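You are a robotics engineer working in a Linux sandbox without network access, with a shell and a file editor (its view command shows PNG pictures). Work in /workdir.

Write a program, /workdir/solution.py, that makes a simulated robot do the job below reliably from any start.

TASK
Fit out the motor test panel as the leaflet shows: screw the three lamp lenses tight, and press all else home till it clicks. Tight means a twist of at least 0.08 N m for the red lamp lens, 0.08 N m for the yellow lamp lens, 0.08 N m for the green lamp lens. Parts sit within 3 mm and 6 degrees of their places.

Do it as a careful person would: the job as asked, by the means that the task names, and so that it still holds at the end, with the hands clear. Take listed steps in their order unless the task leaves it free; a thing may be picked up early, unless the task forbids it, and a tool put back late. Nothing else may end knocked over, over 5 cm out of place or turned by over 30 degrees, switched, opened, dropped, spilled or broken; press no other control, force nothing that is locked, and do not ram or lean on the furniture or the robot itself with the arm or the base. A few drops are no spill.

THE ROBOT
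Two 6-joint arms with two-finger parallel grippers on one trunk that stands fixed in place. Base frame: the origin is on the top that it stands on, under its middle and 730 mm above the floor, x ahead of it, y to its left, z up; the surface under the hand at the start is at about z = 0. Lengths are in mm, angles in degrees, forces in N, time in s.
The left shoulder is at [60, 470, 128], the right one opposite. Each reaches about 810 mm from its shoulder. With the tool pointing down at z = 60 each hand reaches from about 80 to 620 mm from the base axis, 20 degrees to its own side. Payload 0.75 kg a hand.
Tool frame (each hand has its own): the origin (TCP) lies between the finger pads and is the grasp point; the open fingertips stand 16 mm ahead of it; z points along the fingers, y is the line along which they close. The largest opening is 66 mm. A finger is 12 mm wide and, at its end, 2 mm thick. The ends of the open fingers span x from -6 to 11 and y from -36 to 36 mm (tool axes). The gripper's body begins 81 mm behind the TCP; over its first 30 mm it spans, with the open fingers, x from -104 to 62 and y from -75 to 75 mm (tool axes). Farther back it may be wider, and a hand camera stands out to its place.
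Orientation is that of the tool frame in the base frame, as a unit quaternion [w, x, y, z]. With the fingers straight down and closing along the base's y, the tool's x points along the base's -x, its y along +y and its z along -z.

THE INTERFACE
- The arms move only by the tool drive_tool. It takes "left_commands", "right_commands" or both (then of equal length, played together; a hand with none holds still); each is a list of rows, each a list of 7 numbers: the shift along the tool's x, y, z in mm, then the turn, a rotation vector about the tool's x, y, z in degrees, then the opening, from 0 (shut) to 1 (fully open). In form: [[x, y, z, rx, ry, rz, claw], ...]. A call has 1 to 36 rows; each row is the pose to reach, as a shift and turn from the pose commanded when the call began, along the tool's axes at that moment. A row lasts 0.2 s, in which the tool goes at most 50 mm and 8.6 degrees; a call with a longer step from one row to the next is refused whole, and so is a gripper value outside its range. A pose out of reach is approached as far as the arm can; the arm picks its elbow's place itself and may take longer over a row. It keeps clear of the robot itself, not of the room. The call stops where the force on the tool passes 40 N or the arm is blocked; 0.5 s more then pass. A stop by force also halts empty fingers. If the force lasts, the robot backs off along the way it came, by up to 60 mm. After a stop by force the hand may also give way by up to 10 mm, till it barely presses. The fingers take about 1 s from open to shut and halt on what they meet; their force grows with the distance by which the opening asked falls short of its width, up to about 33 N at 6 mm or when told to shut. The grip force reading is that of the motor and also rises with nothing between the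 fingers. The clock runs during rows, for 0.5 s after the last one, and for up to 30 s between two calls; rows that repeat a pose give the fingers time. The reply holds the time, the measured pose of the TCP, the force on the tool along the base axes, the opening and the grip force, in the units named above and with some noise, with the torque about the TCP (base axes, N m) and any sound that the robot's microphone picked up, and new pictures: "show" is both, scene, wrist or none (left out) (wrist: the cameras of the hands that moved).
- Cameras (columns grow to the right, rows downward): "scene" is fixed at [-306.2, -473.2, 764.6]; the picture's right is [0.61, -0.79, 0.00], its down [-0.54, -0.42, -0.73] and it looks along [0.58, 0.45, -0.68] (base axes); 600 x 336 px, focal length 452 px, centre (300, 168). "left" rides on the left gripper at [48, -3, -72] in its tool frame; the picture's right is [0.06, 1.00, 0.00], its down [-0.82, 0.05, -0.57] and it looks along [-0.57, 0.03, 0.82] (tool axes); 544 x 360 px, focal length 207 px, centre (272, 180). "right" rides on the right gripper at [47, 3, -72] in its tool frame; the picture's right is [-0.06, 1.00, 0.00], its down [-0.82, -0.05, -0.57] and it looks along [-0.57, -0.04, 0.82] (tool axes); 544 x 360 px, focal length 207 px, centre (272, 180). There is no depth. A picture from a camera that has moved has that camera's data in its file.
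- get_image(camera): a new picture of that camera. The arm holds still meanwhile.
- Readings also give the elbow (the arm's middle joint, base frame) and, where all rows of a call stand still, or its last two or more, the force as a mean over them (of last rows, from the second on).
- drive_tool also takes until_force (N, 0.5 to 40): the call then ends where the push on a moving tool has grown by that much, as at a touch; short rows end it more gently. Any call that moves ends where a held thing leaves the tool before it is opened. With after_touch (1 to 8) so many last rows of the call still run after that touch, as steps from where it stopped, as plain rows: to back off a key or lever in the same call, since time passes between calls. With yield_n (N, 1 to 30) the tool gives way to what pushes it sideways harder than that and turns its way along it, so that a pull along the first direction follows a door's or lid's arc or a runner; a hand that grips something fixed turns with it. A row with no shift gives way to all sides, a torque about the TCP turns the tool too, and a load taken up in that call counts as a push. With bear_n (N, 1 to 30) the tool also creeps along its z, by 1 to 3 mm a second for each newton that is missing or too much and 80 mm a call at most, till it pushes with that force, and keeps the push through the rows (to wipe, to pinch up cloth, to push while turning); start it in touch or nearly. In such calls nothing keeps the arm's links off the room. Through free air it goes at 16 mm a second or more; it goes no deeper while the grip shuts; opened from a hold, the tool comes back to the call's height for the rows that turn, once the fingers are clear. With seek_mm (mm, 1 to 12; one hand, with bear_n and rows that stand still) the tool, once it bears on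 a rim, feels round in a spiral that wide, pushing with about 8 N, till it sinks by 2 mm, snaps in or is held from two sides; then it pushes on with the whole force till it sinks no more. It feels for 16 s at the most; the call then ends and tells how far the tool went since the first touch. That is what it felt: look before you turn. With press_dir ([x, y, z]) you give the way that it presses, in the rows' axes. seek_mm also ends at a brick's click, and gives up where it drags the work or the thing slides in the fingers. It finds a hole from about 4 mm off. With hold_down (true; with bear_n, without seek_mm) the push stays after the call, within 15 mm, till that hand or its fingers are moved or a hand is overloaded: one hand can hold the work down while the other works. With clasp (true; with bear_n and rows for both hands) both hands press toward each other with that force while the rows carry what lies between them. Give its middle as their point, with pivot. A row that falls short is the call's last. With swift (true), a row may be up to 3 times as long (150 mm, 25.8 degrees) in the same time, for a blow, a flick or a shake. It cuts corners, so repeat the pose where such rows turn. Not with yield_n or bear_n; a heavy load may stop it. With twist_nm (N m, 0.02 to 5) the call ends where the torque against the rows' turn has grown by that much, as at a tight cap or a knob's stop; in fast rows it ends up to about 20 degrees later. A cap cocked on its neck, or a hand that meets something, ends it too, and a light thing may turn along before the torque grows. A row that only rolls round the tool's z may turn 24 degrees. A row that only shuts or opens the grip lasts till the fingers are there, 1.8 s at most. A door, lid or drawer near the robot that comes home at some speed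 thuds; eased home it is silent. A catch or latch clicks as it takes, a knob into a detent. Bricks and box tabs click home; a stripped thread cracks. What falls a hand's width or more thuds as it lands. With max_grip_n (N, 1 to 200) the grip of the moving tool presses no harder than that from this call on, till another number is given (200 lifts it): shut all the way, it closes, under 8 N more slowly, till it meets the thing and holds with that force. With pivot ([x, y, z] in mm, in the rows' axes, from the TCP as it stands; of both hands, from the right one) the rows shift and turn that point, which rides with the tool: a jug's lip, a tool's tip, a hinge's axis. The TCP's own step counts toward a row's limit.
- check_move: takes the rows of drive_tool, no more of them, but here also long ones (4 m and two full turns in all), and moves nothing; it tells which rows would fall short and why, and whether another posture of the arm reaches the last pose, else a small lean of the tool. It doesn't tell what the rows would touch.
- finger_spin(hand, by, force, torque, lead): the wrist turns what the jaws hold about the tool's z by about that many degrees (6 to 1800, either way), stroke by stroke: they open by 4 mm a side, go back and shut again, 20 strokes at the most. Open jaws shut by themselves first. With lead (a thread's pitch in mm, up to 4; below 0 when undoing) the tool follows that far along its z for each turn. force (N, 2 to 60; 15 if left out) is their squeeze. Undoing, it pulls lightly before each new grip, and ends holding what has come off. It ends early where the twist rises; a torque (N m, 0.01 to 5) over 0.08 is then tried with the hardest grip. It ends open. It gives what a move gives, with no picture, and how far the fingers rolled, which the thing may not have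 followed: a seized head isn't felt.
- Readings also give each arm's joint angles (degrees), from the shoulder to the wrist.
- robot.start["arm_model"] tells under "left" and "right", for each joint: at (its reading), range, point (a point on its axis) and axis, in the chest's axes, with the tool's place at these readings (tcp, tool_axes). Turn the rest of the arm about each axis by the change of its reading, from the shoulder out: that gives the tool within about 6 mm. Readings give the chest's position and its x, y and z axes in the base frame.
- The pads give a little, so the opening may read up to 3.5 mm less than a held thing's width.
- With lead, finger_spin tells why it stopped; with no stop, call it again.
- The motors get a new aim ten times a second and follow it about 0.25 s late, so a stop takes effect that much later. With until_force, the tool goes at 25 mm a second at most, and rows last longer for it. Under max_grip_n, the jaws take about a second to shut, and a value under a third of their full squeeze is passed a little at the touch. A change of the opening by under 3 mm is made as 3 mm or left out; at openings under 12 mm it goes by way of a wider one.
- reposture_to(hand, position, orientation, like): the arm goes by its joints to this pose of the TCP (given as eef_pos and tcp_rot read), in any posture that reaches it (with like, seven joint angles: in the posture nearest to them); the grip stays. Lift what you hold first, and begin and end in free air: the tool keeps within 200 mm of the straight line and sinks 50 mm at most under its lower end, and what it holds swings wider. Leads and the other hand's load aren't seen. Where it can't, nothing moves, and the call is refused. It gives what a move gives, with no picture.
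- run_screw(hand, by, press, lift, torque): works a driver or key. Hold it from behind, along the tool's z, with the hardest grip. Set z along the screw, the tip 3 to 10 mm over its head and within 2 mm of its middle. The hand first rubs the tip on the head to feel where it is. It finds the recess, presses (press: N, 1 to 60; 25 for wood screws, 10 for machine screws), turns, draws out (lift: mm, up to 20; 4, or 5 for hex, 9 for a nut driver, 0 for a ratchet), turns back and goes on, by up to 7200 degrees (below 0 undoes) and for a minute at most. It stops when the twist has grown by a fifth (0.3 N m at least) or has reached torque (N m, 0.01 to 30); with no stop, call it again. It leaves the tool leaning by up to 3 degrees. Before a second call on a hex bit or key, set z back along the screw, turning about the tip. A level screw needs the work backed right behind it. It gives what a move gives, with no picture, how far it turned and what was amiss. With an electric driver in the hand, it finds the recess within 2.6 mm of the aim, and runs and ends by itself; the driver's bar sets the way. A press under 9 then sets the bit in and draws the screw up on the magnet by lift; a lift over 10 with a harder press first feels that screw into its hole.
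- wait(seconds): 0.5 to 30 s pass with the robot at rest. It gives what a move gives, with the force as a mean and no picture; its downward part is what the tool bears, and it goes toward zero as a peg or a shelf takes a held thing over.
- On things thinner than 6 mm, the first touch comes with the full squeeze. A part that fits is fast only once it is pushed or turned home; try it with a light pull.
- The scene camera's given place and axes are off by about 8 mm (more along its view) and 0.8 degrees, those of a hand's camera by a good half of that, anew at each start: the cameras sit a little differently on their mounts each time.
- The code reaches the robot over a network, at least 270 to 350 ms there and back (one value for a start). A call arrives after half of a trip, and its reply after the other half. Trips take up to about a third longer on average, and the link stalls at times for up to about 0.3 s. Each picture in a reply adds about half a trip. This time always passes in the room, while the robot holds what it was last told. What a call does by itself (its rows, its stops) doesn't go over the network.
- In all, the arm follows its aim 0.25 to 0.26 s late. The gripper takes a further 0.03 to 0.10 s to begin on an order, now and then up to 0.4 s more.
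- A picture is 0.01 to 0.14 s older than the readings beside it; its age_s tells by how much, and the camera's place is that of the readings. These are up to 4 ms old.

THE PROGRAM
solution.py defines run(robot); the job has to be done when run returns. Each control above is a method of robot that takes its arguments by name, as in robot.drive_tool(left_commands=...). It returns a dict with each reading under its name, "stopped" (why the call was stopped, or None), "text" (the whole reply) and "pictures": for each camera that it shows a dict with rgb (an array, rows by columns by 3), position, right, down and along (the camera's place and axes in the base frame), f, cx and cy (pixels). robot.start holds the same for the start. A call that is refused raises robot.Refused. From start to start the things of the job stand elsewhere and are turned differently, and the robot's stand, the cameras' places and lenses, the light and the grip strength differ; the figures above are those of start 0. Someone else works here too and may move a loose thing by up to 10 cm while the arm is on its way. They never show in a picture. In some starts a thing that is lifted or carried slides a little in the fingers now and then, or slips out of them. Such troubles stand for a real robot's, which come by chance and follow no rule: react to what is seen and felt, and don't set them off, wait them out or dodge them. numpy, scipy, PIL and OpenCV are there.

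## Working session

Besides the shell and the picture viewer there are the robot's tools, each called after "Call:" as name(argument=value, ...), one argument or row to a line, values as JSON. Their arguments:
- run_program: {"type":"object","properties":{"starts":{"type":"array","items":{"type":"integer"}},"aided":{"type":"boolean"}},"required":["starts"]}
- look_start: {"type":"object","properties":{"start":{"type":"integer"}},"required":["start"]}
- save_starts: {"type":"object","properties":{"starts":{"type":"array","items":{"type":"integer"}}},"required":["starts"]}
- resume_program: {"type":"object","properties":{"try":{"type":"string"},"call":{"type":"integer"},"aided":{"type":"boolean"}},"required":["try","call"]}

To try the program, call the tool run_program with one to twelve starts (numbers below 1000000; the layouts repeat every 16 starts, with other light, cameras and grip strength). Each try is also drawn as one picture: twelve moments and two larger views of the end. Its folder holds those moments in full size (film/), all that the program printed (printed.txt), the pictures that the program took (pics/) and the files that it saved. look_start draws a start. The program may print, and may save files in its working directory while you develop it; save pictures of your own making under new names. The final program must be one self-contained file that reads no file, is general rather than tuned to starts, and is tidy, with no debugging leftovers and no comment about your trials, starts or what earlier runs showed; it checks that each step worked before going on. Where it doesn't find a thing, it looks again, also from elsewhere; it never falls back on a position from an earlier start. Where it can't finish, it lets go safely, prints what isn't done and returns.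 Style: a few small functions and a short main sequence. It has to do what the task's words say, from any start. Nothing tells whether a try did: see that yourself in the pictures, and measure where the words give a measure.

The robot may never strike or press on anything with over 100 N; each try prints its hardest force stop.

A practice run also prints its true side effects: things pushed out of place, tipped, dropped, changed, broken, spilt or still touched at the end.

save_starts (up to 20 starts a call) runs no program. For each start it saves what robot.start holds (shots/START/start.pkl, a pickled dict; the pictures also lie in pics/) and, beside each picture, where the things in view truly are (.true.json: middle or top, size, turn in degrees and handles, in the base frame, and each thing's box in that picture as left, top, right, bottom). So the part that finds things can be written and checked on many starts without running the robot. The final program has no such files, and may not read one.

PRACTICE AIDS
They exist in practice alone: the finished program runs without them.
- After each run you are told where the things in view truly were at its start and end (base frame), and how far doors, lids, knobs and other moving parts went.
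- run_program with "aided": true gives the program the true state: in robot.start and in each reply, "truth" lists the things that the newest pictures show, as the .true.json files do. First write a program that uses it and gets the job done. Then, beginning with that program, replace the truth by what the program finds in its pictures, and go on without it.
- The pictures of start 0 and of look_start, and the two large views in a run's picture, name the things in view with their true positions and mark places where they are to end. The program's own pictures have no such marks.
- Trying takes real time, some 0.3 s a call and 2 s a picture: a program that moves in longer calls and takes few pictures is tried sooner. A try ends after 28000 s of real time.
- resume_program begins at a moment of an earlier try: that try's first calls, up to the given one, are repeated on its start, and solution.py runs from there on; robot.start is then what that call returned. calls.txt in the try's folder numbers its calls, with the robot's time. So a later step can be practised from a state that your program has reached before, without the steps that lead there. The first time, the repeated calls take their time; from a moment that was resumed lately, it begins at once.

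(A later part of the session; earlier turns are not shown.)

```bash
cd /workdir; cat src/e_fit.py src/g_find.py src/h_world.py
```

```text
# ---------------------------------------------------------------- fitting shapes to the edges in pictures
TINTS = {
    'red': (0.04, 0.30, lambda r, g, b: r - g - np.maximum(g - b, 0)),
    'orange': (0.07, 0.18, lambda r, g, b: np.minimum(r - g, g - b)),
    'yellow': (0.06, 0.18, lambda r, g, b: np.minimum(r, g) - b - 0.6 * np.maximum(r - g, 0)),
    'green': (0.04, 0.18, lambda r, g, b: g - np.maximum(r, b)),
    'blue': (0.0, 0.12, lambda r, g, b: b - np.maximum(r, g)),
    'brass': (0.06, 0.26, lambda r, g, b: (r + g) / 2 - b),
    'tan': (-0.02, 0.10, lambda r, g, b: r - b)}


def tint_level(tint, rgb):
    """A number that is higher inside a piece of this tint than around it."""
    r, g, b = rgb[..., 0], rgb[..., 1], rgb[..., 2]
    total = r + g + b + 24
    if tint in TINTS:
        low, high, chroma = TINTS[tint]
        return np.clip((chroma(r, g, b) / total - low) / (high - low), 0, 1)
    if tint in ('dark', 'light'):
        return np.log(total / 300) * (0.8 if tint == 'light' else -0.8)
    least = np.minimum(np.minimum(r, g), b)
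    colour = (np.maximum(np.maximum(r, g), b) - least) / total
    return 1 - 7 * colour if tint == 'grey' else np.log((least + 8) / 100) - 3 * colour


class View:
    """A picture, the camera's pose, and the things of the hand that stand in the way."""

    def __init__(self, picture, T, in_hand=(), balance=1.0):
        self.picture, self.T, self.in_hand, self.levels = picture, T, list(in_hand), {}
        self.rgb, self.balance = np.asarray(picture['rgb'], np.float32), np.float32(balance)
        self.f, self.centre = picture['f'], np.array([picture['cx'], picture['cy']]) - 0.5

    def project(self, points):
        """Pixels and depths of points that are given in the camera's axes."""
        return points[..., :2] / np.maximum(points[..., 2:], 1) * self.f + self.centre, points[..., 2]

    def pixels(self, points):
        return self.project(apply(inv(self.T), points))

    def holds(self, uv, margin=0):
        return ((uv > margin) & (uv < np.array(self.rgb.shape[1::-1]) - 1 - margin)).all(-1)

    def colours(self, uv, tint=None):
        """The colours at a table of pixels, or the smoothed level of one tint."""
        if tint and tint not in self.levels:
            self.levels[tint] = cv2.GaussianBlur(tint_level(tint, self.rgb * self.balance), (0, 0), 1.0)
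        found = cv2.remap(self.levels[tint] if tint else self.rgb, uv.astype(np.float32), None, cv2.INTER_LINEAR, borderMode=cv2.BORDER_REPLICATE)
        return found if tint else found * self.balance

    def hidden(self, points, others=(), grow=1.5):
        """Which points are behind the hand or behind one of the other things."""
        out = np.zeros(len(points), bool)
        for thing in [*self.in_hand, *others]:
            back = inv(thing.T)
            out |= thing.shape.blocks(apply(back, self.T[:3, 3]), apply(back, points), grow)
        return out

    def shows(self, points, others=()):
        return self.holds(self.pixels(points)[0], 3) & ~self.hidden(points, others)


def outline(shape, T, view, others=(), spacing=3.0, grow=1.5):
    """Points on the visible outlines of a shape, their outward normals in the picture, and where they come from."""
    to_camera = inv(view.T) @ T
    eye = inv(to_camera)[:3, 3]
    found = []
    for k, piece in enumerate(shape):
        if piece.tint is None or (piece.facing is not None and unit(eye - piece.middle) @ piece.facing < 0.2):
            continue
        uv, depth = view.project(apply(to_camera, piece.points))
        front = np.flatnonzero(depth > 5)
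        if len(front) < 3:
            continue
        a = front[cv2.convexHull(uv[front].astype(np.float32), returnPoints=False)[:, 0]]
        b = np.roll(a, -1)
        along = uv[b] - uv[a]
        run = np.r_[0, np.cumsum(np.minimum(np.linalg.norm(along, axis=1), 300))]
        at = np.arange(0.5, int(np.clip(run[-1] / spacing, 8, 400))) * run[-1] / int(np.clip(run[-1] / spacing, 8, 400))
        i = np.minimum(np.searchsorted(run, at, 'right') - 1, len(a) - 1)
        w = (at - run[i]) / (run[i + 1] - run[i] + 1e-9)
        points = piece.points[a[i]] + w[:, None] * (piece.points[b[i]] - piece.points[a[i]])
        found.append(np.c_[points, unit(along[i]) @ [[0, -1], [1, 0]], np.full(len(i), k), a[i], b[i], w])
    found = np.vstack(found) if found else np.zeros((0, 9))
    found = found[view.holds(view.project(apply(to_camera, found[:, :3]))[0], 3)]
    found = found[~shape.blocks(eye, found[:, :3], -0.25, found[:, 5])]
    return found[~view.hidden(apply(T, found[:, :3]), others, grow)]


def find_edges(shape, samples, uv, view, reach):
    """For each outline point: how far out along its normal the picture's edge lies, and how clear that edge is."""
    t = np.arange(-reach - 2.5, reach + 2.6, 0.5)
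    rgb = view.colours(uv[:, None] + t[:, None] * samples[:, None, 3:5])
    tints = shape.tints[samples[:, 5].astype(int)]
    level = np.zeros(rgb.shape[:2])
    for tint in set(tints):
        level[tints == tint] = tint_level(tint, rgb[tints == tint])
    drop = (level[:, :-6] + level[:, 1:-5] - level[:, 5:-1] - level[:, 6:])[:, 2:-2] / 2
    best = np.argmax(np.sqrt(np.clip(drop, 0, 1)) * (1 - 0.5 * (t[5:-5] / (reach + 1)) ** 2), 1)
    rows = np.arange(len(uv))[:, None]
    near = rgb[rows, best[:, None] + np.arange(1, 10)]
    slope = np.einsum('nsc,nc->ns', near[:, :-1] - near[:, 1:], unit(near[:, 1] - near[:, -2]))
    slope = np.maximum(slope - 0.25 * slope.max(1, keepdims=True), 0) + 1e-6
    fine = slope @ np.arange(-1.75, 2, 0.5) / slope.sum(1)
    return t[5 + best] + fine, np.clip((drop[rows[:, 0], best] - 0.06) / 0.25, 0, 1)


class Fit:
    """A fitted pose; `match` is the share of its outline that lies on edges, `known` its information matrix."""

    def __init__(self, T, match=0.0, count=0, known=np.zeros((6, 6))):
        self.T, self.match, self.count, self.known = T, match, count, known
        self.score = (match - 0.4) * count


def fit(shape, T, views, spread, frame=None, reaches=(8, 5, 3, 2, 2), others=(), spacing=3.0, grow=1.5, expected=None):
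    """Move a shape onto the edges in the views. It may stray from the expected pose by about `spread` in `frame`."""
    expected = T if expected is None else expected
    frame = pose(p=expected[:3, 3]) if frame is None else frame
    prior = np.diag(1 / np.asarray(spread, float) ** 2)
    for reach in reaches:
        rows, gaps, clear = [], [], []
        for view in views:
            samples = outline(shape, T, view, others, spacing, grow)
            if not len(samples):
                continue
            world = apply(T, samples[:, :3])
            uv, depth = view.pixels(world)
            gap, sure = find_edges(shape, samples, uv, view, reach)
            normal = np.c_[samples[:, 3:5], -((uv - view.centre) * samples[:, 3:5]).sum(1) / view.f] * (view.f / depth)[:, None]
            normal = normal @ view.T[:3, :3].T @ frame[:3, :3]
            rows.append(np.c_[normal, np.radians(np.cross(apply(inv(frame), world), normal))])
            gaps.append(gap)
            clear.append(sure)
        if sum(map(len, gaps)) < 6:
            return Fit(T)
        J, gap, clear = np.vstack(rows), np.concatenate(gaps), np.concatenate(clear)
        strayed, x = unstep(inv(frame) @ T @ inv(expected) @ frame), np.zeros(6)
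        for width in reach * np.array([0.6, 0.4, 0.25, 0.25]):
            weight = clear / (1 + ((gap - J @ x) / width) ** 2) ** 2 / (0.35 * reach) ** 2
            known = J.T @ (J * weight[:, None])
            x = np.linalg.solve(known + prior, J.T @ (weight * gap) - prior @ strayed)
        T = squared(frame @ step(x) @ inv(frame) @ T)
    return Fit(T, np.mean(np.minimum(2 * clear, 1) * np.exp(-(gap - J @ x) ** 2 / 1.5)), len(gap), known)


def slide(shape, T, views, reach, others=(), spacing=3.0, steps=6):
    """The level shift of a shape that puts most of its outline on edges: the score and the shifted pose."""
    shifts = np.linspace(-reach, reach, 2 * steps + 1)
    shifts = np.array(list(itertools.product(shifts, shifts, [0])))
    score = np.zeros(len(shifts))
    for view in views:
        samples = outline(shape, T, view, others, spacing)
        uv = view.project(apply(inv(view.T) @ T, samples[:, :3])[:, None] + shifts @ view.T[:3, :3])[0]
        tints = shape.tints[samples[:, 5].astype(int)]
        for tint in set(tints):
            at, out = uv[tints == tint], 2 * samples[tints == tint, None, 3:5]
            score += (np.clip((view.colours(at - out, tint) - view.colours(at + out, tint)) / 0.3, -1, 1) - 0.25).sum(0)
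    return score.max(), shifted(T, shifts[score.argmax()])


# ---------------------------------------------------------------- finding things in pictures
def levelled(T):
    """The nearest pose that stands flat on the table."""
    return pose(rot(np.degrees(np.arctan2(T[1, 0], T[0, 0])) * Z), T[:3, 3] * (1, 1, 0))


def hunt(shape, xs, ys, yaws, views, others=()):
    """The likeliest level poses of a large thing, anywhere in these ranges."""
    starts = itertools.product(np.arange(xs[0] + 30, xs[1] + 30, 60), np.arange(ys[0] + 30, ys[1] + 30, 60), yaws)
    slid = [slide(shape, pose(rot(yaw * Z), (x, y, 0)), views, 30, others, spacing=9, steps=7) for x, y, yaw in starts]
    return [T for _, T in sorted(slid, key=lambda tried: -tried[0])[:4]]


def fit_level(shape, guesses, views, others=()):
    tries = [fit(shape, T, views, (15, 15, 0.01, 0.01, 0.01, 6), reaches=(10, 7, 4, 3, 2), others=others, spacing=6, grow=4) for T in guesses]
    return max(tries, key=lambda found: found.score)


def fit_panel(view, guesses, others=()):
    """The panel's pose as this one view has it, however far off the camera's own pose may be."""
    tries = [fit(PANEL, T, [view], (15, 15, 15, 5, 5, 5), view.T, (8, 6, 4, 3, 2, 2), others, 4, 2) for T in guesses]
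    return max(tries, key=lambda found: found.score)


def spots(view, tint, height):
    """Places at this height where the view shows a patch of a tint, each with its area."""
    level = tint_level(tint, cv2.blur(view.rgb, (2, 2)) * view.balance)
    _, _, stats, middles = cv2.connectedComponentsWithStats((level > (0.45 if tint in TINTS else 0.4)).astype(np.uint8))
    rays = np.c_[(middles[1:] - 0.5 - view.centre) / view.f, np.ones(len(middles) - 1)] @ view.T[:3, :3].T
    depth = (height - view.T[2, 3]) / np.minimum(rays[:, 2], -1e-3)
    areas = stats[1:, cv2.CC_STAT_AREA] * (depth / view.f) ** 2
    good = (areas > 25) & (areas < 4500) & (unit(rays)[:, 2] < -0.55)
    return (view.T[:3, 3] + rays * depth[:, None])[good], areas[good]


def best_views(views, place, others, count):
    """The views that show the surroundings of a place best: from near, from above and with little in the way."""
    ring, ranked = place + [(0, 0, 6), (16, 0, 6), (-16, 0, 6), (0, 16, 6), (0, -16, 6)], []
    for view in views:
        way, shown = view.T[:3, 3] - place, view.shows(ring, others).sum()
        if shown >= 4 and unit(way)[2] > 0.45:
            ranked.append((np.linalg.norm(way) * (1.8 - 0.16 * shown) / unit(way)[2], view))
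    return [view for _, view in sorted(ranked, key=lambda entry: entry[0])[:count]]


def fit_part(kind, T, views, others, spread=(5, 5, 4, 12, 12, 15)):
    return fit(kind.shape, T, views, spread, pose(p=apply(T, kind.shape.middle)), (5, 4, 3, 2, 2), others, 2.5)


def search(kind, place, floor, views, others):
    """The best fit of a part whose tinted piece lies near a place, in whatever way it may be lying."""
    tries = []
    for R in kind.attitudes:
        slid = []
        for yaw in [0] if kind.round and abs(R[2, 2]) > 0.9 else range(0, 360, 20):
            T = pose(rot(yaw * Z) @ R)
            T[2, 3] = floor - apply(T, kind.shape.corners)[:, 2].min()
            tinted, ray = apply(T, kind.shape[0].middle), place - views[0].T[:3, 3]
            T[:2, 3] = (place + ray * (tinted[2] - place[2]) / ray[2] - tinted)[:2]
            slid.append(slide(kind.shape, T, views[:2], 9, others, steps=4))
        tries += [fit_part(kind, T, views, others) for _, T in sorted(slid, key=lambda tried: -tried[0])[:3]]
    return max(tries, key=lambda found: found.score)


def tinted_share(shape, T, views, others):
    """How much of a shape's first piece has its proper tint in the views."""
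    points, levels = skin(shape[0].points, 3), []
    for view in views:
        shown = ~shape.blocks(apply(inv(T), view.T[:3, 3]), points, -0.25) & view.shows(apply(T, points), others)
        levels += list(view.colours(view.pixels(apply(T, points))[0][None], shape[0].tint)[0][shown])
    return np.sum(np.array(levels) > 0.3) / (len(levels) + 5)


def rested(shape, T):
    """A fitted pose, lifted out of the table or a board if it came out a little too low."""
    lowest = apply(T, shape.corners)[:, 2].min()
    return shifted(T, ((BOARD_TOP if 6 < lowest < BOARD_TOP else max(lowest, 0)) - lowest) * Z)


# ---------------------------------------------------------------- what is known about the bench
STATES = ['lost', 'loose', 'held', 'placed', 'home']


class Part(Thing):
    def __init__(self, kind):
        super().__init__(kind.shape, None)
        self.kind, self.state, self.setbacks, self.turned = kind, 'lost', 0, 0


class Bench:
    def __init__(self, robot):
        self.hands = [Hand(robot, name) for name in SIDE]
        self.parts = [Part(kind) for kind in LEAFLET_ORDER for _ in kind.seats]
        self.trunk, self.panel, self.leaflet, self.boards = Thing(TRUNK, np.eye(4)), None, None, {}
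        self.sightings, self.ruled_out, self.chance = [], [], np.random.default_rng(0)

    def fixtures(self):
        return [thing for thing in (self.trunk, self.panel, self.leaflet, *self.boards.values()) if thing]

    def standing(self, *apart):
        return [part for part in self.parts if part.state not in ('lost', 'held') and part not in apart]

    def things(self, *apart):
        return self.fixtures() + self.standing(*apart)

    def floor(self, place):
        """Roughly how high the surface under a place is."""
        return PANEL_TOP + 4 if (abs(apply(inv(self.panel.T), place)[:2]) < PANEL[0].points.max(0)[:2]).all() else 6

    def sight(self, view, found):
        """Note how the panel looked from a camera, and so learn how far the arms' readings are off."""
        if found.match < 0.6 or found.count < 120:
            return False
        self.panel = self.panel or Thing(PANEL, levelled(found.T))
        doubt = 2 * np.linalg.inv(found.known + np.eye(6) * 1e-3) + np.diag([0.2] * 3 + [0.06] * 3) ** 2
        self.sightings.append((view.hand, view.q, self.panel, inv(found.T) @ view.T, np.linalg.cholesky(np.linalg.inv(doubt)).T))
        self.calibrate()
        return True

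    def move_panel(self, T):
        """The panel has been shifted, and with it all that is on it."""
        for part in self.parts:
            if part.state in ('placed', 'home'):
                part.T = T @ inv(self.panel.T) @ part.T
        self.panel = Thing(PANEL, T)

    def calibrate(self):
        """Find the arms' errors and the panel's place that together explain the sightings best."""
        start = self.panel.T

        def misses(x):
            self.panel.T = start @ step((x[24], x[25], 0, 0, 0, x[26]))
            found = [(x[:24].reshape(2, 12) - USUAL_ERRORS) / ERROR_SPREAD, x[24:] / 100]
            for hand, errors in zip(self.hands, x[:24].reshape(2, 12)):
                hand.errors, own = errors, [sighting for sighting in self.sightings[-60:] + self.sightings[:-60][:24] if sighting[0] is hand]
                if own:
                    _, qs, panels, cameras, weights = zip(*own)
                    off = np.linalg.inv(hand.tool(np.array(qs)) @ hand.mount) @ [panel.T for panel in panels] @ cameras
                    turn = np.degrees(off[:, [2, 0, 1], [1, 2, 0]] - off[:, [1, 2, 0], [2, 0, 1]]) / 2
                    found.append(np.einsum('nij,nj->ni', weights, np.c_[off[:, :3, 3], turn]))
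            return np.concatenate([part.ravel() for part in found])

        first = np.r_[self.hands[0].errors, self.hands[1].errors, 0, 0, 0]
        misses(least_squares(misses, first, loss='soft_l1', f_scale=2, xtol=1e-4, ftol=1e-4, max_nfev=15).x)

    def balance(self, hand, views):
        """Take the colour cast out of a camera's pictures: the bare sheet of the panel is grey."""
        bare = apply(self.panel.T, [(x, y, PANEL_TOP + 3) for x, y in ((-40, -30), (35, -15), (-72, 37), (-72, -37), (40, 5))])
        seen = [view.colours(view.pixels(bare)[0][None])[0][view.shows(bare)] / view.balance for view in views]
        hand.balance = 170 / np.median(np.vstack(seen), 0)

    def find_furniture(self, views):
        """Find the two boards and the leaflet."""
        x, y = self.panel.T[:2, 3]
        for shape, side in ((FUSE_BOARD, 1), (RELAY_BOARD, -1)):
            near = best_views(views, np.array([x, y + side * 300, 10]), [self.trunk, self.panel], 4)
            guesses = hunt(shape, (x - 120, x + 120), sorted((y + side * 220, y + side * 400)), range(-24, 25, 8), near[:2], [self.panel])
            self.boards[side] = Thing(shape, fit_level(shape, guesses, near, self.things()).T)
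        near = sorted(views, key=lambda view: -view.shows(np.array([(500, y + k, 30) for k in range(-300, 301, 20)])).sum())[:5]
        guesses = hunt(LEAFLET, (520, 700), (y - 180, y + 180), (-8, -4, 0, 4, 8), near[:3])
        self.leaflet = Thing(LEAFLET, fit_level(LEAFLET, guesses, near).T)

    def patches(self, views, tint, floors):
        """Patches of a tint that nothing known accounts for, the nearest seen first: place, area and floor under it."""
        found = []
        for view, floor in itertools.product(views, floors):
            places, areas = spots(view, tint, floor + 14)
            free = ~view.hidden(places + 6 * Z, self.fixtures()) & ~view.hidden(places - 8 * Z, self.standing(), 3)
            free &= (abs(places[:, 0] - 300) < 400) & (abs(places[:, 1]) < 780)
            found += [(np.linalg.norm(view.T[:3, 3] - place), place, area, floor)
                      for place, area in zip(places[free], areas[free]) if self.floor(place) == floor]
        return [patch[1:] for patch in sorted(found, key=lambda patch: patch[0])]

    def believes(self, kind, found, views):
        """Whether a fit is good enough, and has the right colour, to be the part itself."""
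        note('   tinted', kind.name, found.match, tinted_share(kind.shape, found.T, views, self.fixtures()))
        return found.match > 0.42 and tinted_share(kind.shape, found.T, views, self.fixtures()) > 0.25

    def find_lost(self, views, floors=(6,)):
        """Look in these views for the parts whose places aren't known, and believe the clearest finds first."""
        lost = [part for part in self.parts if part.state == 'lost']
        for tint in [*TINTS, 'dark']:
            kinds, finds = {part.kind for part in lost if part.shape[0].tint == tint}, []
            for place, area, floor in self.patches(views, tint, floors) if kinds else []:
                near = best_views(views, place, self.fixtures(), 4)
                if near and all(np.linalg.norm(place - tried) > 12 + 12 * (found.match > 0.6) for found, _, tried, _ in finds):
                    tries = [(search(kind, place, floor, near, self.things()), kind, place, near) for kind in kinds if 0.15 < area / kind.patch < 2.5]
                    finds += sorted(tries, key=lambda find: -find[0].score)[:1]
            for found, kind, _, near in sorted(finds, key=lambda find: -find[0].match):
                part = next((part for part in lost if part.kind is kind and part.state == 'lost'), None)
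                taken = [other.middle for other in self.standing()] + [place for sort, place in self.ruled_out if sort is kind]
                note('   find', kind.name, found.match, found.count, apply(found.T, kind.shape.middle), angle(found.T[:3, 2], Z))
                if part and self.believes(kind, found, near) and all(np.linalg.norm(apply(found.T, kind.shape.middle) - place) > 12 for place in taken):
                    part.T, part.state = rested(kind.shape, found.T), 'loose'
```

```bash
cd /workdir; cat src/i_space.py src/j_plan.py src/l_handle.py
```

```text
# ---------------------------------------------------------------- free space
MAP_CORNER, MAP_SIZE, CELL = np.array([-150, -840]), np.array([660, 1120]), 1.5
MARGINS = (2.5, 6, 13)


def skin(points, spacing):
    """Points all over the surface of a convex body."""
    hull = ConvexHull(points)
    found = [hull.points[hull.vertices]]
    for corners in hull.points[hull.simplices]:
        count = int(2 * np.linalg.norm(np.ptp(corners, axis=0)) / spacing) + 1
        i, j = np.triu_indices(count + 1)
        found.append(np.c_[i, j - i, count - j] @ corners / count)
    found = np.vstack(found)
    return found[np.unique(np.round(found / spacing), axis=0, return_index=True)[1]]


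BLADE = skin(finger_shape(0)[0].points, 6)
FINGERTIP = BLADE[BLADE[:, 2] > -22]
FINGER = skin(finger_shape(0)[1].points, 16)
PALM = np.vstack([skin(points, 24) for points in (
    box((-24, -77, -108), (24, 77, -77)), box((22, -18, -105), (63, 18, -62)), box((-40, -45, -240), (40, 45, -105)),
    [(x, y, z) for x, z in ((-22, -85), (-104, -100), (-122, -130), (-100, -160), (-22, -160)) for y in (-25, 25)])])


def both_fingers(points, gap):
    return np.vstack([(points + gap / 2 * Y) * (1, side, 1) for side in (1, -1)])


@functools.lru_cache(40)
def height_patches(shape, T_bytes):
    """For each solid piece of a placed shape: its cells in the map, and its height there when grown by each margin."""
    T, patches = np.frombuffer(T_bytes).reshape(4, 4), []
    for piece in (shape[k] for k in shape.solids):
        cells = (apply(T, piece.points)[:, :2] - MAP_CORNER) / CELL
        low, high = (np.clip(ends, 0, MAP_SIZE).astype(int) for ends in (cells.min(0) - 13, cells.max(0) + 14))
        x, y = (MAP_CORNER[k] + CELL * (np.arange(low[k], high[k]) + 0.5) for k in (0, 1))
        margins = np.array(MARGINS)[:, None, None]
        top = np.full((3, len(x), len(y)), 999.0)
        bottom = -top
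        for a, b, c, d in piece.planes @ inv(T):
            z = (margins - d - a * x[:, None] - b * y) / (c if abs(c) > 1e-4 else 1e-4)
            top, bottom = (top, np.maximum(bottom, z)) if c <= -1e-4 else (np.minimum(top, z), bottom)
        patches.append((np.s_[:, low[0]:high[0], low[1]:high[1]], np.where(top > bottom, top - margins, 0).astype(np.float32)))
    return patches


class Space:
    """A map of heights. What is free at one height is free straight above it too."""

    def __init__(self, things):
        self.heights = np.zeros((3, *MAP_SIZE), np.float32)
        self.heights[:, int((700 - MAP_CORNER[0]) / CELL):] = 999
        for thing in things:
            for cells, heights in height_patches(thing.shape, thing.T.tobytes()):
                self.heights[cells] = np.maximum(self.heights[cells], heights)

    def above(self, points, margin):
        """How high points are above the map, with everything in it grown sideways by one of the margins."""
        i, j = (np.clip((points[..., k] - MAP_CORNER[k]) / CELL, 0, MAP_SIZE[k] - 1).astype(int) for k in (0, 1))
        return points[..., 2] - self.heights[margin, i, j]

    def room(self, tools, points, margin):
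        """For each tool pose, the least height of these points of the hand above the map."""
        points = np.c_[points, np.ones(len(points))].astype(np.float32)
        return self.above((tools[:, :3].astype(np.float32) @ points.T).transpose(0, 2, 1), margin).min(1, initial=999)

    def arm_room(self, hand, qs):
        elbow, wrist, _ = links(hand.side, qs)
        forearm = wrist[:, None] + np.linspace(0, 1, 7)[:, None] * (elbow - wrist)[:, None]
        return self.above(forearm[:, :, None] + 40 * np.array([X, -X, Y, -Y, -Z]), 2).min((1, 2), initial=999)

    def free_room(self, hand, qs, gap):
        """How much room the arm, and what it holds, has to spare at each of these joint positions on its way."""
        points = np.vstack([both_fingers(FINGERTIP[::3], gap), both_fingers(FINGER, gap), PALM])
        if hand.load:
            points = np.vstack([points, apply(hand.load.T, skin(hand.load.shape.corners, 14))])
        return np.minimum(self.room(hand.tool(qs), points, 2) - 12, self.arm_room(hand, qs) - 10)

    def route(self, hand, goal, gap):
        """Joint positions that lead freely to a goal: straight, or by way of higher ones."""
        ends = hand.T, hand.tool(goal)
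        lifts = [[hand.joints(shifted(T, max(0, z - T[2, 3]) * Z)) for T in ends] for z in (130, 190, 260)]
        hubs = [hand.joints(pointing_down((x, hand.side * y, 230))) for x, y in ((290, 150), (290, 330), (220, 230))]
        hubs = [np.r_[hub[:5], spin] for hub in hubs for spin in (hand.q[5], (hand.q[5] + goal[5]) / 2, goal[5])]
        best = -np.inf, None
        for via in [[], *lifts, *[[up, hub, over] for up, over in lifts[:2] for hub in hubs]]:
            route = [q for q in via if joint_room(q) > -3] + [goal]
            qs = np.vstack([np.linspace(a, b, int(np.abs(b - a).max() / 2) + 2) for a, b in itertools.pairwise([hand.q, *route])])
            room = self.free_room(hand, qs, gap)
            room = room.min() - min(0, room[0], room[-1])
            if room >= -1:
                return route
            best = max(best, (room, route), key=lambda tried: tried[0])
        if best[0] < -8:
            raise Trouble(f'the {hand.name} hand finds no free way')
        return best[1]

    def flat_spots(self, radius, near, count):
        """Roomy level places on the table or on a board, some way apart, on which to put a part down."""
        heights = self.heights[0, ::4, ::4]
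        x, y = np.meshgrid(*(MAP_CORNER[k] + 4 * CELL * np.arange(heights.shape[k]) for k in (0, 1)), indexing='ij')
        free = 4 * CELL * sum(cv2.distanceTransform((abs(heights - z) < 0.6).astype(np.uint8), cv2.DIST_L2, 5) for z in (0, BOARD_TOP))
        worth = np.minimum(free, radius + 40) - 0.07 * np.hypot(x - near[0], y - near[1])
        worth[(free < radius + 8) | (x < 120) | (x > 500) | (abs(y) > 560)] = -np.inf
        found = []
        while len(found) < count and worth.max() > -np.inf:
            at = np.unravel_index(worth.argmax(), worth.shape)
            found.append(np.array([x[at], y[at], heights[at]]))
            worth[np.hypot(x - x[at], y - y[at]) < 110] = -np.inf
        return found


# ---------------------------------------------------------------- planning grips, and changes of grip
HOVER, STEEPEST, PUT_DOWN_COST = 55, 57, 3.0


def squarely(kind, T):
    """A round part's pose, turned about its own axis so that its y axis is level."""
    if not kind.round or abs(T[2, 2]) > 0.995:
        return T
    y = unit(np.cross(Z, T[:3, 2]))
    return pose(np.c_[np.cross(y, T[:3, 2]), y, T[:3, 2]], T[:3, 3])


def reach_and_room(hand, tools, width, space):
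    """The cost of coming down from above to each tool pose round a thing of this width, and how far to open for it."""
    qs = hand.joints(tools)
    room = np.minimum(joint_room(qs), joint_room(hand.joints(tools + pose(0 * UPRIGHT, HOVER * Z) - pose(0 * UPRIGHT))) + 2)
    cost = np.where(room > 0, np.maximum(1 - room / 12, 0) ** 2 + (qs[:, 5] / 300) ** 2 + 1.2 * hand.setbacks_near(qs), np.inf)
    gaps = np.full(len(tools), width + 16.0)
    for points, margin, least in ((both_fingers(FINGERTIP, width + 6), 0, 0.8), (np.vstack([both_fingers(FINGER, width + 6), PALM]), 1, 4)):
        left = np.isfinite(cost)
        room = space.room(tools[left], points, margin) - least
        cost[left] += np.where(room > 0, 0.6 * np.maximum(1 - room / (2.5 + 4 * margin), 0), np.inf)
    left = np.flatnonzero(np.isfinite(cost))
    wide = space.room(tools[left], both_fingers(np.vstack([FINGERTIP, FINGER]), width + 16), 0) > 0.8
    roomy = np.minimum(space.room(tools[left], both_fingers(FINGERTIP, width + 12), 1), space.room(tools[left], PALM, 2) - 4) > 0.8
    cost[left] += 0.5 * ~wide + 0.4 * ~roomy + np.where(space.arm_room(hand, qs[left]) > 0, 0, np.inf)
    gaps[left[~wide]] = width + 7
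    return cost, gaps


class Holds:
    """For each of some grips, the best way for one hand to hold a part at a pose: cost, turn of the part and opening."""

    def __init__(self, hand, kind, T, space, grips, widths, steepest=STEEPEST):
        tools = squarely(kind, T) @ kind.spins[:, None] @ grips
        lean, slant = np.degrees([np.arccos(np.clip(-tools[..., 2, 2], -1, 1)), np.arcsin(np.minimum(abs(tools[..., 2, 1]), 1))])
        cost = np.where((lean < steepest) & (slant < 32), 0.5 * (lean / 45) ** 2 + 0.5 * (slant / 15) ** 2, np.inf)
        gaps = np.zeros(cost.shape) + widths
        for width in set(widths):
            chosen = np.isfinite(cost) & (widths == width)
            extra, gaps[chosen] = reach_and_room(hand, tools[chosen], width, space)
            cost[chosen] += extra
        best = cost.argmin(0), np.arange(len(grips))
        self.hand, self.cost, self.tools, self.gaps = hand, cost[best], tools[best], gaps[best]


class Plan:
    """How to get a part to its seat: in one grip, or by putting it down on the way and taking it anew.
    With no seat, the part is only to be put down elsewhere."""

    def __init__(self, bench, part, seat, *apart):
        self.bench, self.part, self.kind, self.seat = bench, part, part.kind, seat
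        self.space = Space(bench.things(part, *apart))
        self.stops, self.to_go = None, None

    def holds(self, hand, T):
        return Holds(hand, self.kind, T, self.space, self.kind.grips, self.kind.widths)

    def onward(self, hand):
        """For each grip, the cost of the rest of the way."""
        cost = np.full(len(self.kind.grips), np.inf) if self.seat is None else self.holds(hand, self.bench.panel.T @ self.seat).cost
        return cost if self.stops is None else np.minimum(cost, (self.tables[hand] + self.to_go[:, None]).min(0, initial=np.inf))

    def weigh_stops(self):
        """List the places to put the part down, and find the cost of going on from each."""
        kind, self.stops = self.kind, []
        space = Space(self.bench.things() + [self.part]) if self.seat is None else self.space
        for spot in space.flat_spots(np.linalg.norm(np.ptp(kind.shape.corners, axis=0)) / 2, (self.part.middle + self.bench.panel.middle) / 2, 5):
            for R in kind.rests:
                for yaw in [0] if kind.round and abs(R[2, 2]) > 0.9 else range(0, 360, 30):
                    points = kind.shape.corners @ (rot(yaw * Z) @ R).T
                    self.stops.append(pose(rot(yaw * Z) @ R, spot - [*(points.min(0) + points.max(0))[:2] / 2, points[:, 2].min()]))
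        for stand in (self.bench.boards[-1].T @ stand for stand in kind.stands):
            if space.room(stand[None], skin(kind.shape.corners, 6) * (1, 1, 0), 0)[0] > -1:
                self.stops += [stand @ pose(rot(yaw * Z)) for yaw in range(0, 360, 90)]
        self.tables = {hand: np.array([self.holds(hand, T).cost for T in self.stops]).reshape(-1, len(kind.grips)) for hand in self.bench.hands}
        self.to_go = np.full(len(self.stops), PUT_DOWN_COST if self.seat is None else np.inf)
        for _ in range(0 if self.seat is None else 3):
            ways = [self.tables[hand] + kind.grip_costs + self.onward(hand) for hand in self.bench.hands]
            self.to_go = PUT_DOWN_COST + np.hstack(ways).min(1)

    def take(self):
        """The best way to take the part up: cost, hand, tool pose, width and opening."""
        ways = []
        for hand in self.bench.hands:
            holds = self.holds(hand, self.part.T)
            cost = holds.cost + self.kind.grip_costs + np.minimum(self.onward(hand), np.inf if self.stops is None else 40)
            k = cost.argmin()
            ways.append((cost[k], hand, holds.tools[k], self.kind.widths[k], holds.gaps[k]))
        best = min(ways, key=lambda way: way[0])
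        if best[0] > PUT_DOWN_COST + 1 and self.stops is None:
            self.weigh_stops()
            return self.take()
        return best

    def put(self, hand):
        """The best place for the part as it truly lies in the hand: cost, whether it is the seat, tool pose and opening."""
        def way(T, to_go):
            holds = Holds(hand, self.kind, T, self.space, inv(hand.load.T)[None], np.array([hand.load.width]), STEEPEST + 6)
            return holds.cost[0] + to_go, to_go == 0, holds.tools[0], holds.gaps[0]
        ways = [] if self.seat is None else [way(self.bench.panel.T @ self.seat, 0)]
        if not ways or np.isinf(ways[0][0]):
            if self.stops is None:
                self.weigh_stops()
            ways += [way(T, min(to_go, 50)) for T, to_go in zip(self.stops, self.to_go)]
            ways.append((100, False, self.part.T @ inv(hand.load.T), hand.load.width + 8))
        return min(ways, key=lambda way: way[0])


# ---------------------------------------------------------------- taking up and putting down
class Load(Thing):
    """A part in the fingers: its pose in the tool's axes, and the pictures that show it lying so."""

    def __init__(self, part, T, width):
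        super().__init__(part.shape, T)
        self.part, self.width, self.views = part, width, []


def miss(bench, part, views):
    """A part is not where it was taken to be; it may show elsewhere in the same views."""
    part.state = 'lost'
    bench.find_lost(views)
    raise Trouble(f'the {part.kind.name} is not where it was')


def locate(bench, part):
    """Look closely at a part and at its neighbours."""
    views, others = look_at(bench, part.middle), bench.things(part)
    found = fit_part(part.kind, part.T, views, others)
    if views:
        found = max(found, search(part.kind, apply(part.T, part.shape[0].middle), bench.floor(part.middle), views, others), key=lambda found: found.score)
    note('locate', part.kind.name, found.match, found.count, apply(found.T, part.shape.middle), angle(found.T[:3, 2], Z), apply(found.T, part.shape.middle) - part.middle, views=views, things=[Thing(part.shape, found.T)])
    if not bench.believes(part.kind, found, views):
        bench.ruled_out.append((part.kind, part.middle))
        miss(bench, part, views)
    part.T = rested(part.shape, found.T)
    for other in bench.standing(part):
        if other.state == 'loose' and np.linalg.norm(other.middle - part.middle) < 110:
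            found = fit_part(other.kind, other.T, views, bench.things(other), (4, 4, 1.5, 5, 5, 10))
            other.T = rested(other.shape, found.T) if found.match > 0.6 and found.count > 60 else other.T


def look_in_hand(hand, view):
    """Fit the held part to a view from the hand's own camera. Earlier views count too, unless it has slid since."""
    load = hand.load
    if not hand.holds(load.width):
        raise Trouble(f'the {load.part.kind.name} is not held as it was')
    new = View(view.picture, hand.mount, [Thing(finger_shape(round(load.width)), np.eye(4))], hand.balance)

    sight = unit(load.middle - hand.mount[:3, 3])
    frame = pose(rot(angle(Z, sight) * unit(np.cross(Z, sight))), 8 * Z)

    def fitted(T, views, spread, reaches=(10, 7, 5, 3, 2, 2)):
        return fit(load.shape, T, views, spread, frame, reaches, spacing=4, grow=1)

    slides = [pose(p=(x, 0, z + 10)) @ pose(rot(turn * Y)) @ pose(p=-10 * Z) for x, z, turn in itertools.product((-5, 5), (-5, 5), (-18, 0, 18))]
    guesses = [T @ load.T for T in slides] + [load.T @ pose(rot(turn * Z)) for turn in ((0, 90, -90) if load.part.kind.stands else [0])]
    slid = max((fitted(T, [new], (3, 0.7, 3, 2, 6, 2)) for T in guesses), key=lambda found: found.score)
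    kept = fitted(load.T, load.views + [new], (2, 0.7, 0.1, 2, 5, 2))
    stays = fitted(kept.T, [new], [0.01] * 6, [2])
    note('in hand', kept.match, stays.match, stays.count, slid.match, slid.count, unstep(kept.T @ inv(load.T)), unstep(slid.T @ inv(load.T)), views=[new], things=[Thing(load.shape, kept.T)])
    if slid.match > stays.match + 0.15 and slid.score > stays.score:
        note('SLID', views=[new], things=[Thing(load.shape, slid.T)])
        load.T, load.views = slid.T, [new]
    else:
        load.T, load.views = kept.T, load.views[-2:] + [new]
    view.in_hand.append(Thing(load.shape, view.T @ inv(hand.mount) @ load.T))


def pick(bench, part, hand, tool, width, gap):
    """Take a part up, after a last look at it."""
    view = look_from(bench, hand, shifted(tool, HOVER * Z), gap)
    last = fit_part(part.kind, part.T, [view], bench.things(part), (2, 2, 1, 3, 3, 5))
    moved = apply(last.T, part.shape.middle) - part.middle
    note('last look', last.match, last.count, moved, views=[view], things=[Thing(part.shape, last.T)])
    if last.count > 20 and last.match < 0.3:
        miss(bench, part, [view])
    part.T, tool = last.T, shifted(tool, moved * (1, 1, 0.5))
    if np.linalg.norm(moved) > 4:
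        raise Trouble(f'the {part.kind.name} has moved')
    hand.line(shifted(tool, 22 * Z))
    hand.line(tool, 60)
    hand.settle(tool, 1.3)
    note('at grip', pose_gap(tool, hand.T), hand.force)
    hand.set_gap(0)
    note('shut', hand.gap, width, pose_gap(tool, hand.T), hand.force)
    if not hand.holds(width):
        raise Trouble(f'the grip on the {part.kind.name} missed')
    centred = shifted(inv(hand.T) @ part.T, -(inv(hand.T) @ tool)[1, 3] * Y)
    hand.load, part.state, part.turned = Load(part, centred, width), 'held', 0
    hand.line(shifted(hand.T, HOVER * Z), show='wrist')
    look_in_hand(hand, hand.look())


def let_go(hand, gap, state):
    """Open the fingers, and take them off the part."""
    part = hand.load.part
    part.T, part.state, hand.load = hand.T @ hand.load.T, state, None
    hand.set_gap(gap)
    hand.line(shifted(hand.T, HOVER * Z))


def put_down(hand, tool, gap):
    hand.line(shifted(tool, 11 * Z))
    hand.settle(shifted(tool, 11 * Z), 1.3)
    hand.line(shifted(tool, -1 * Z), 25)
    hand.push(tool, 2)
    hand.push(tool, 0)
    note('put down', pose_gap(tool, hand.T), hand.force)
    let_go(hand, gap, 'loose')
```

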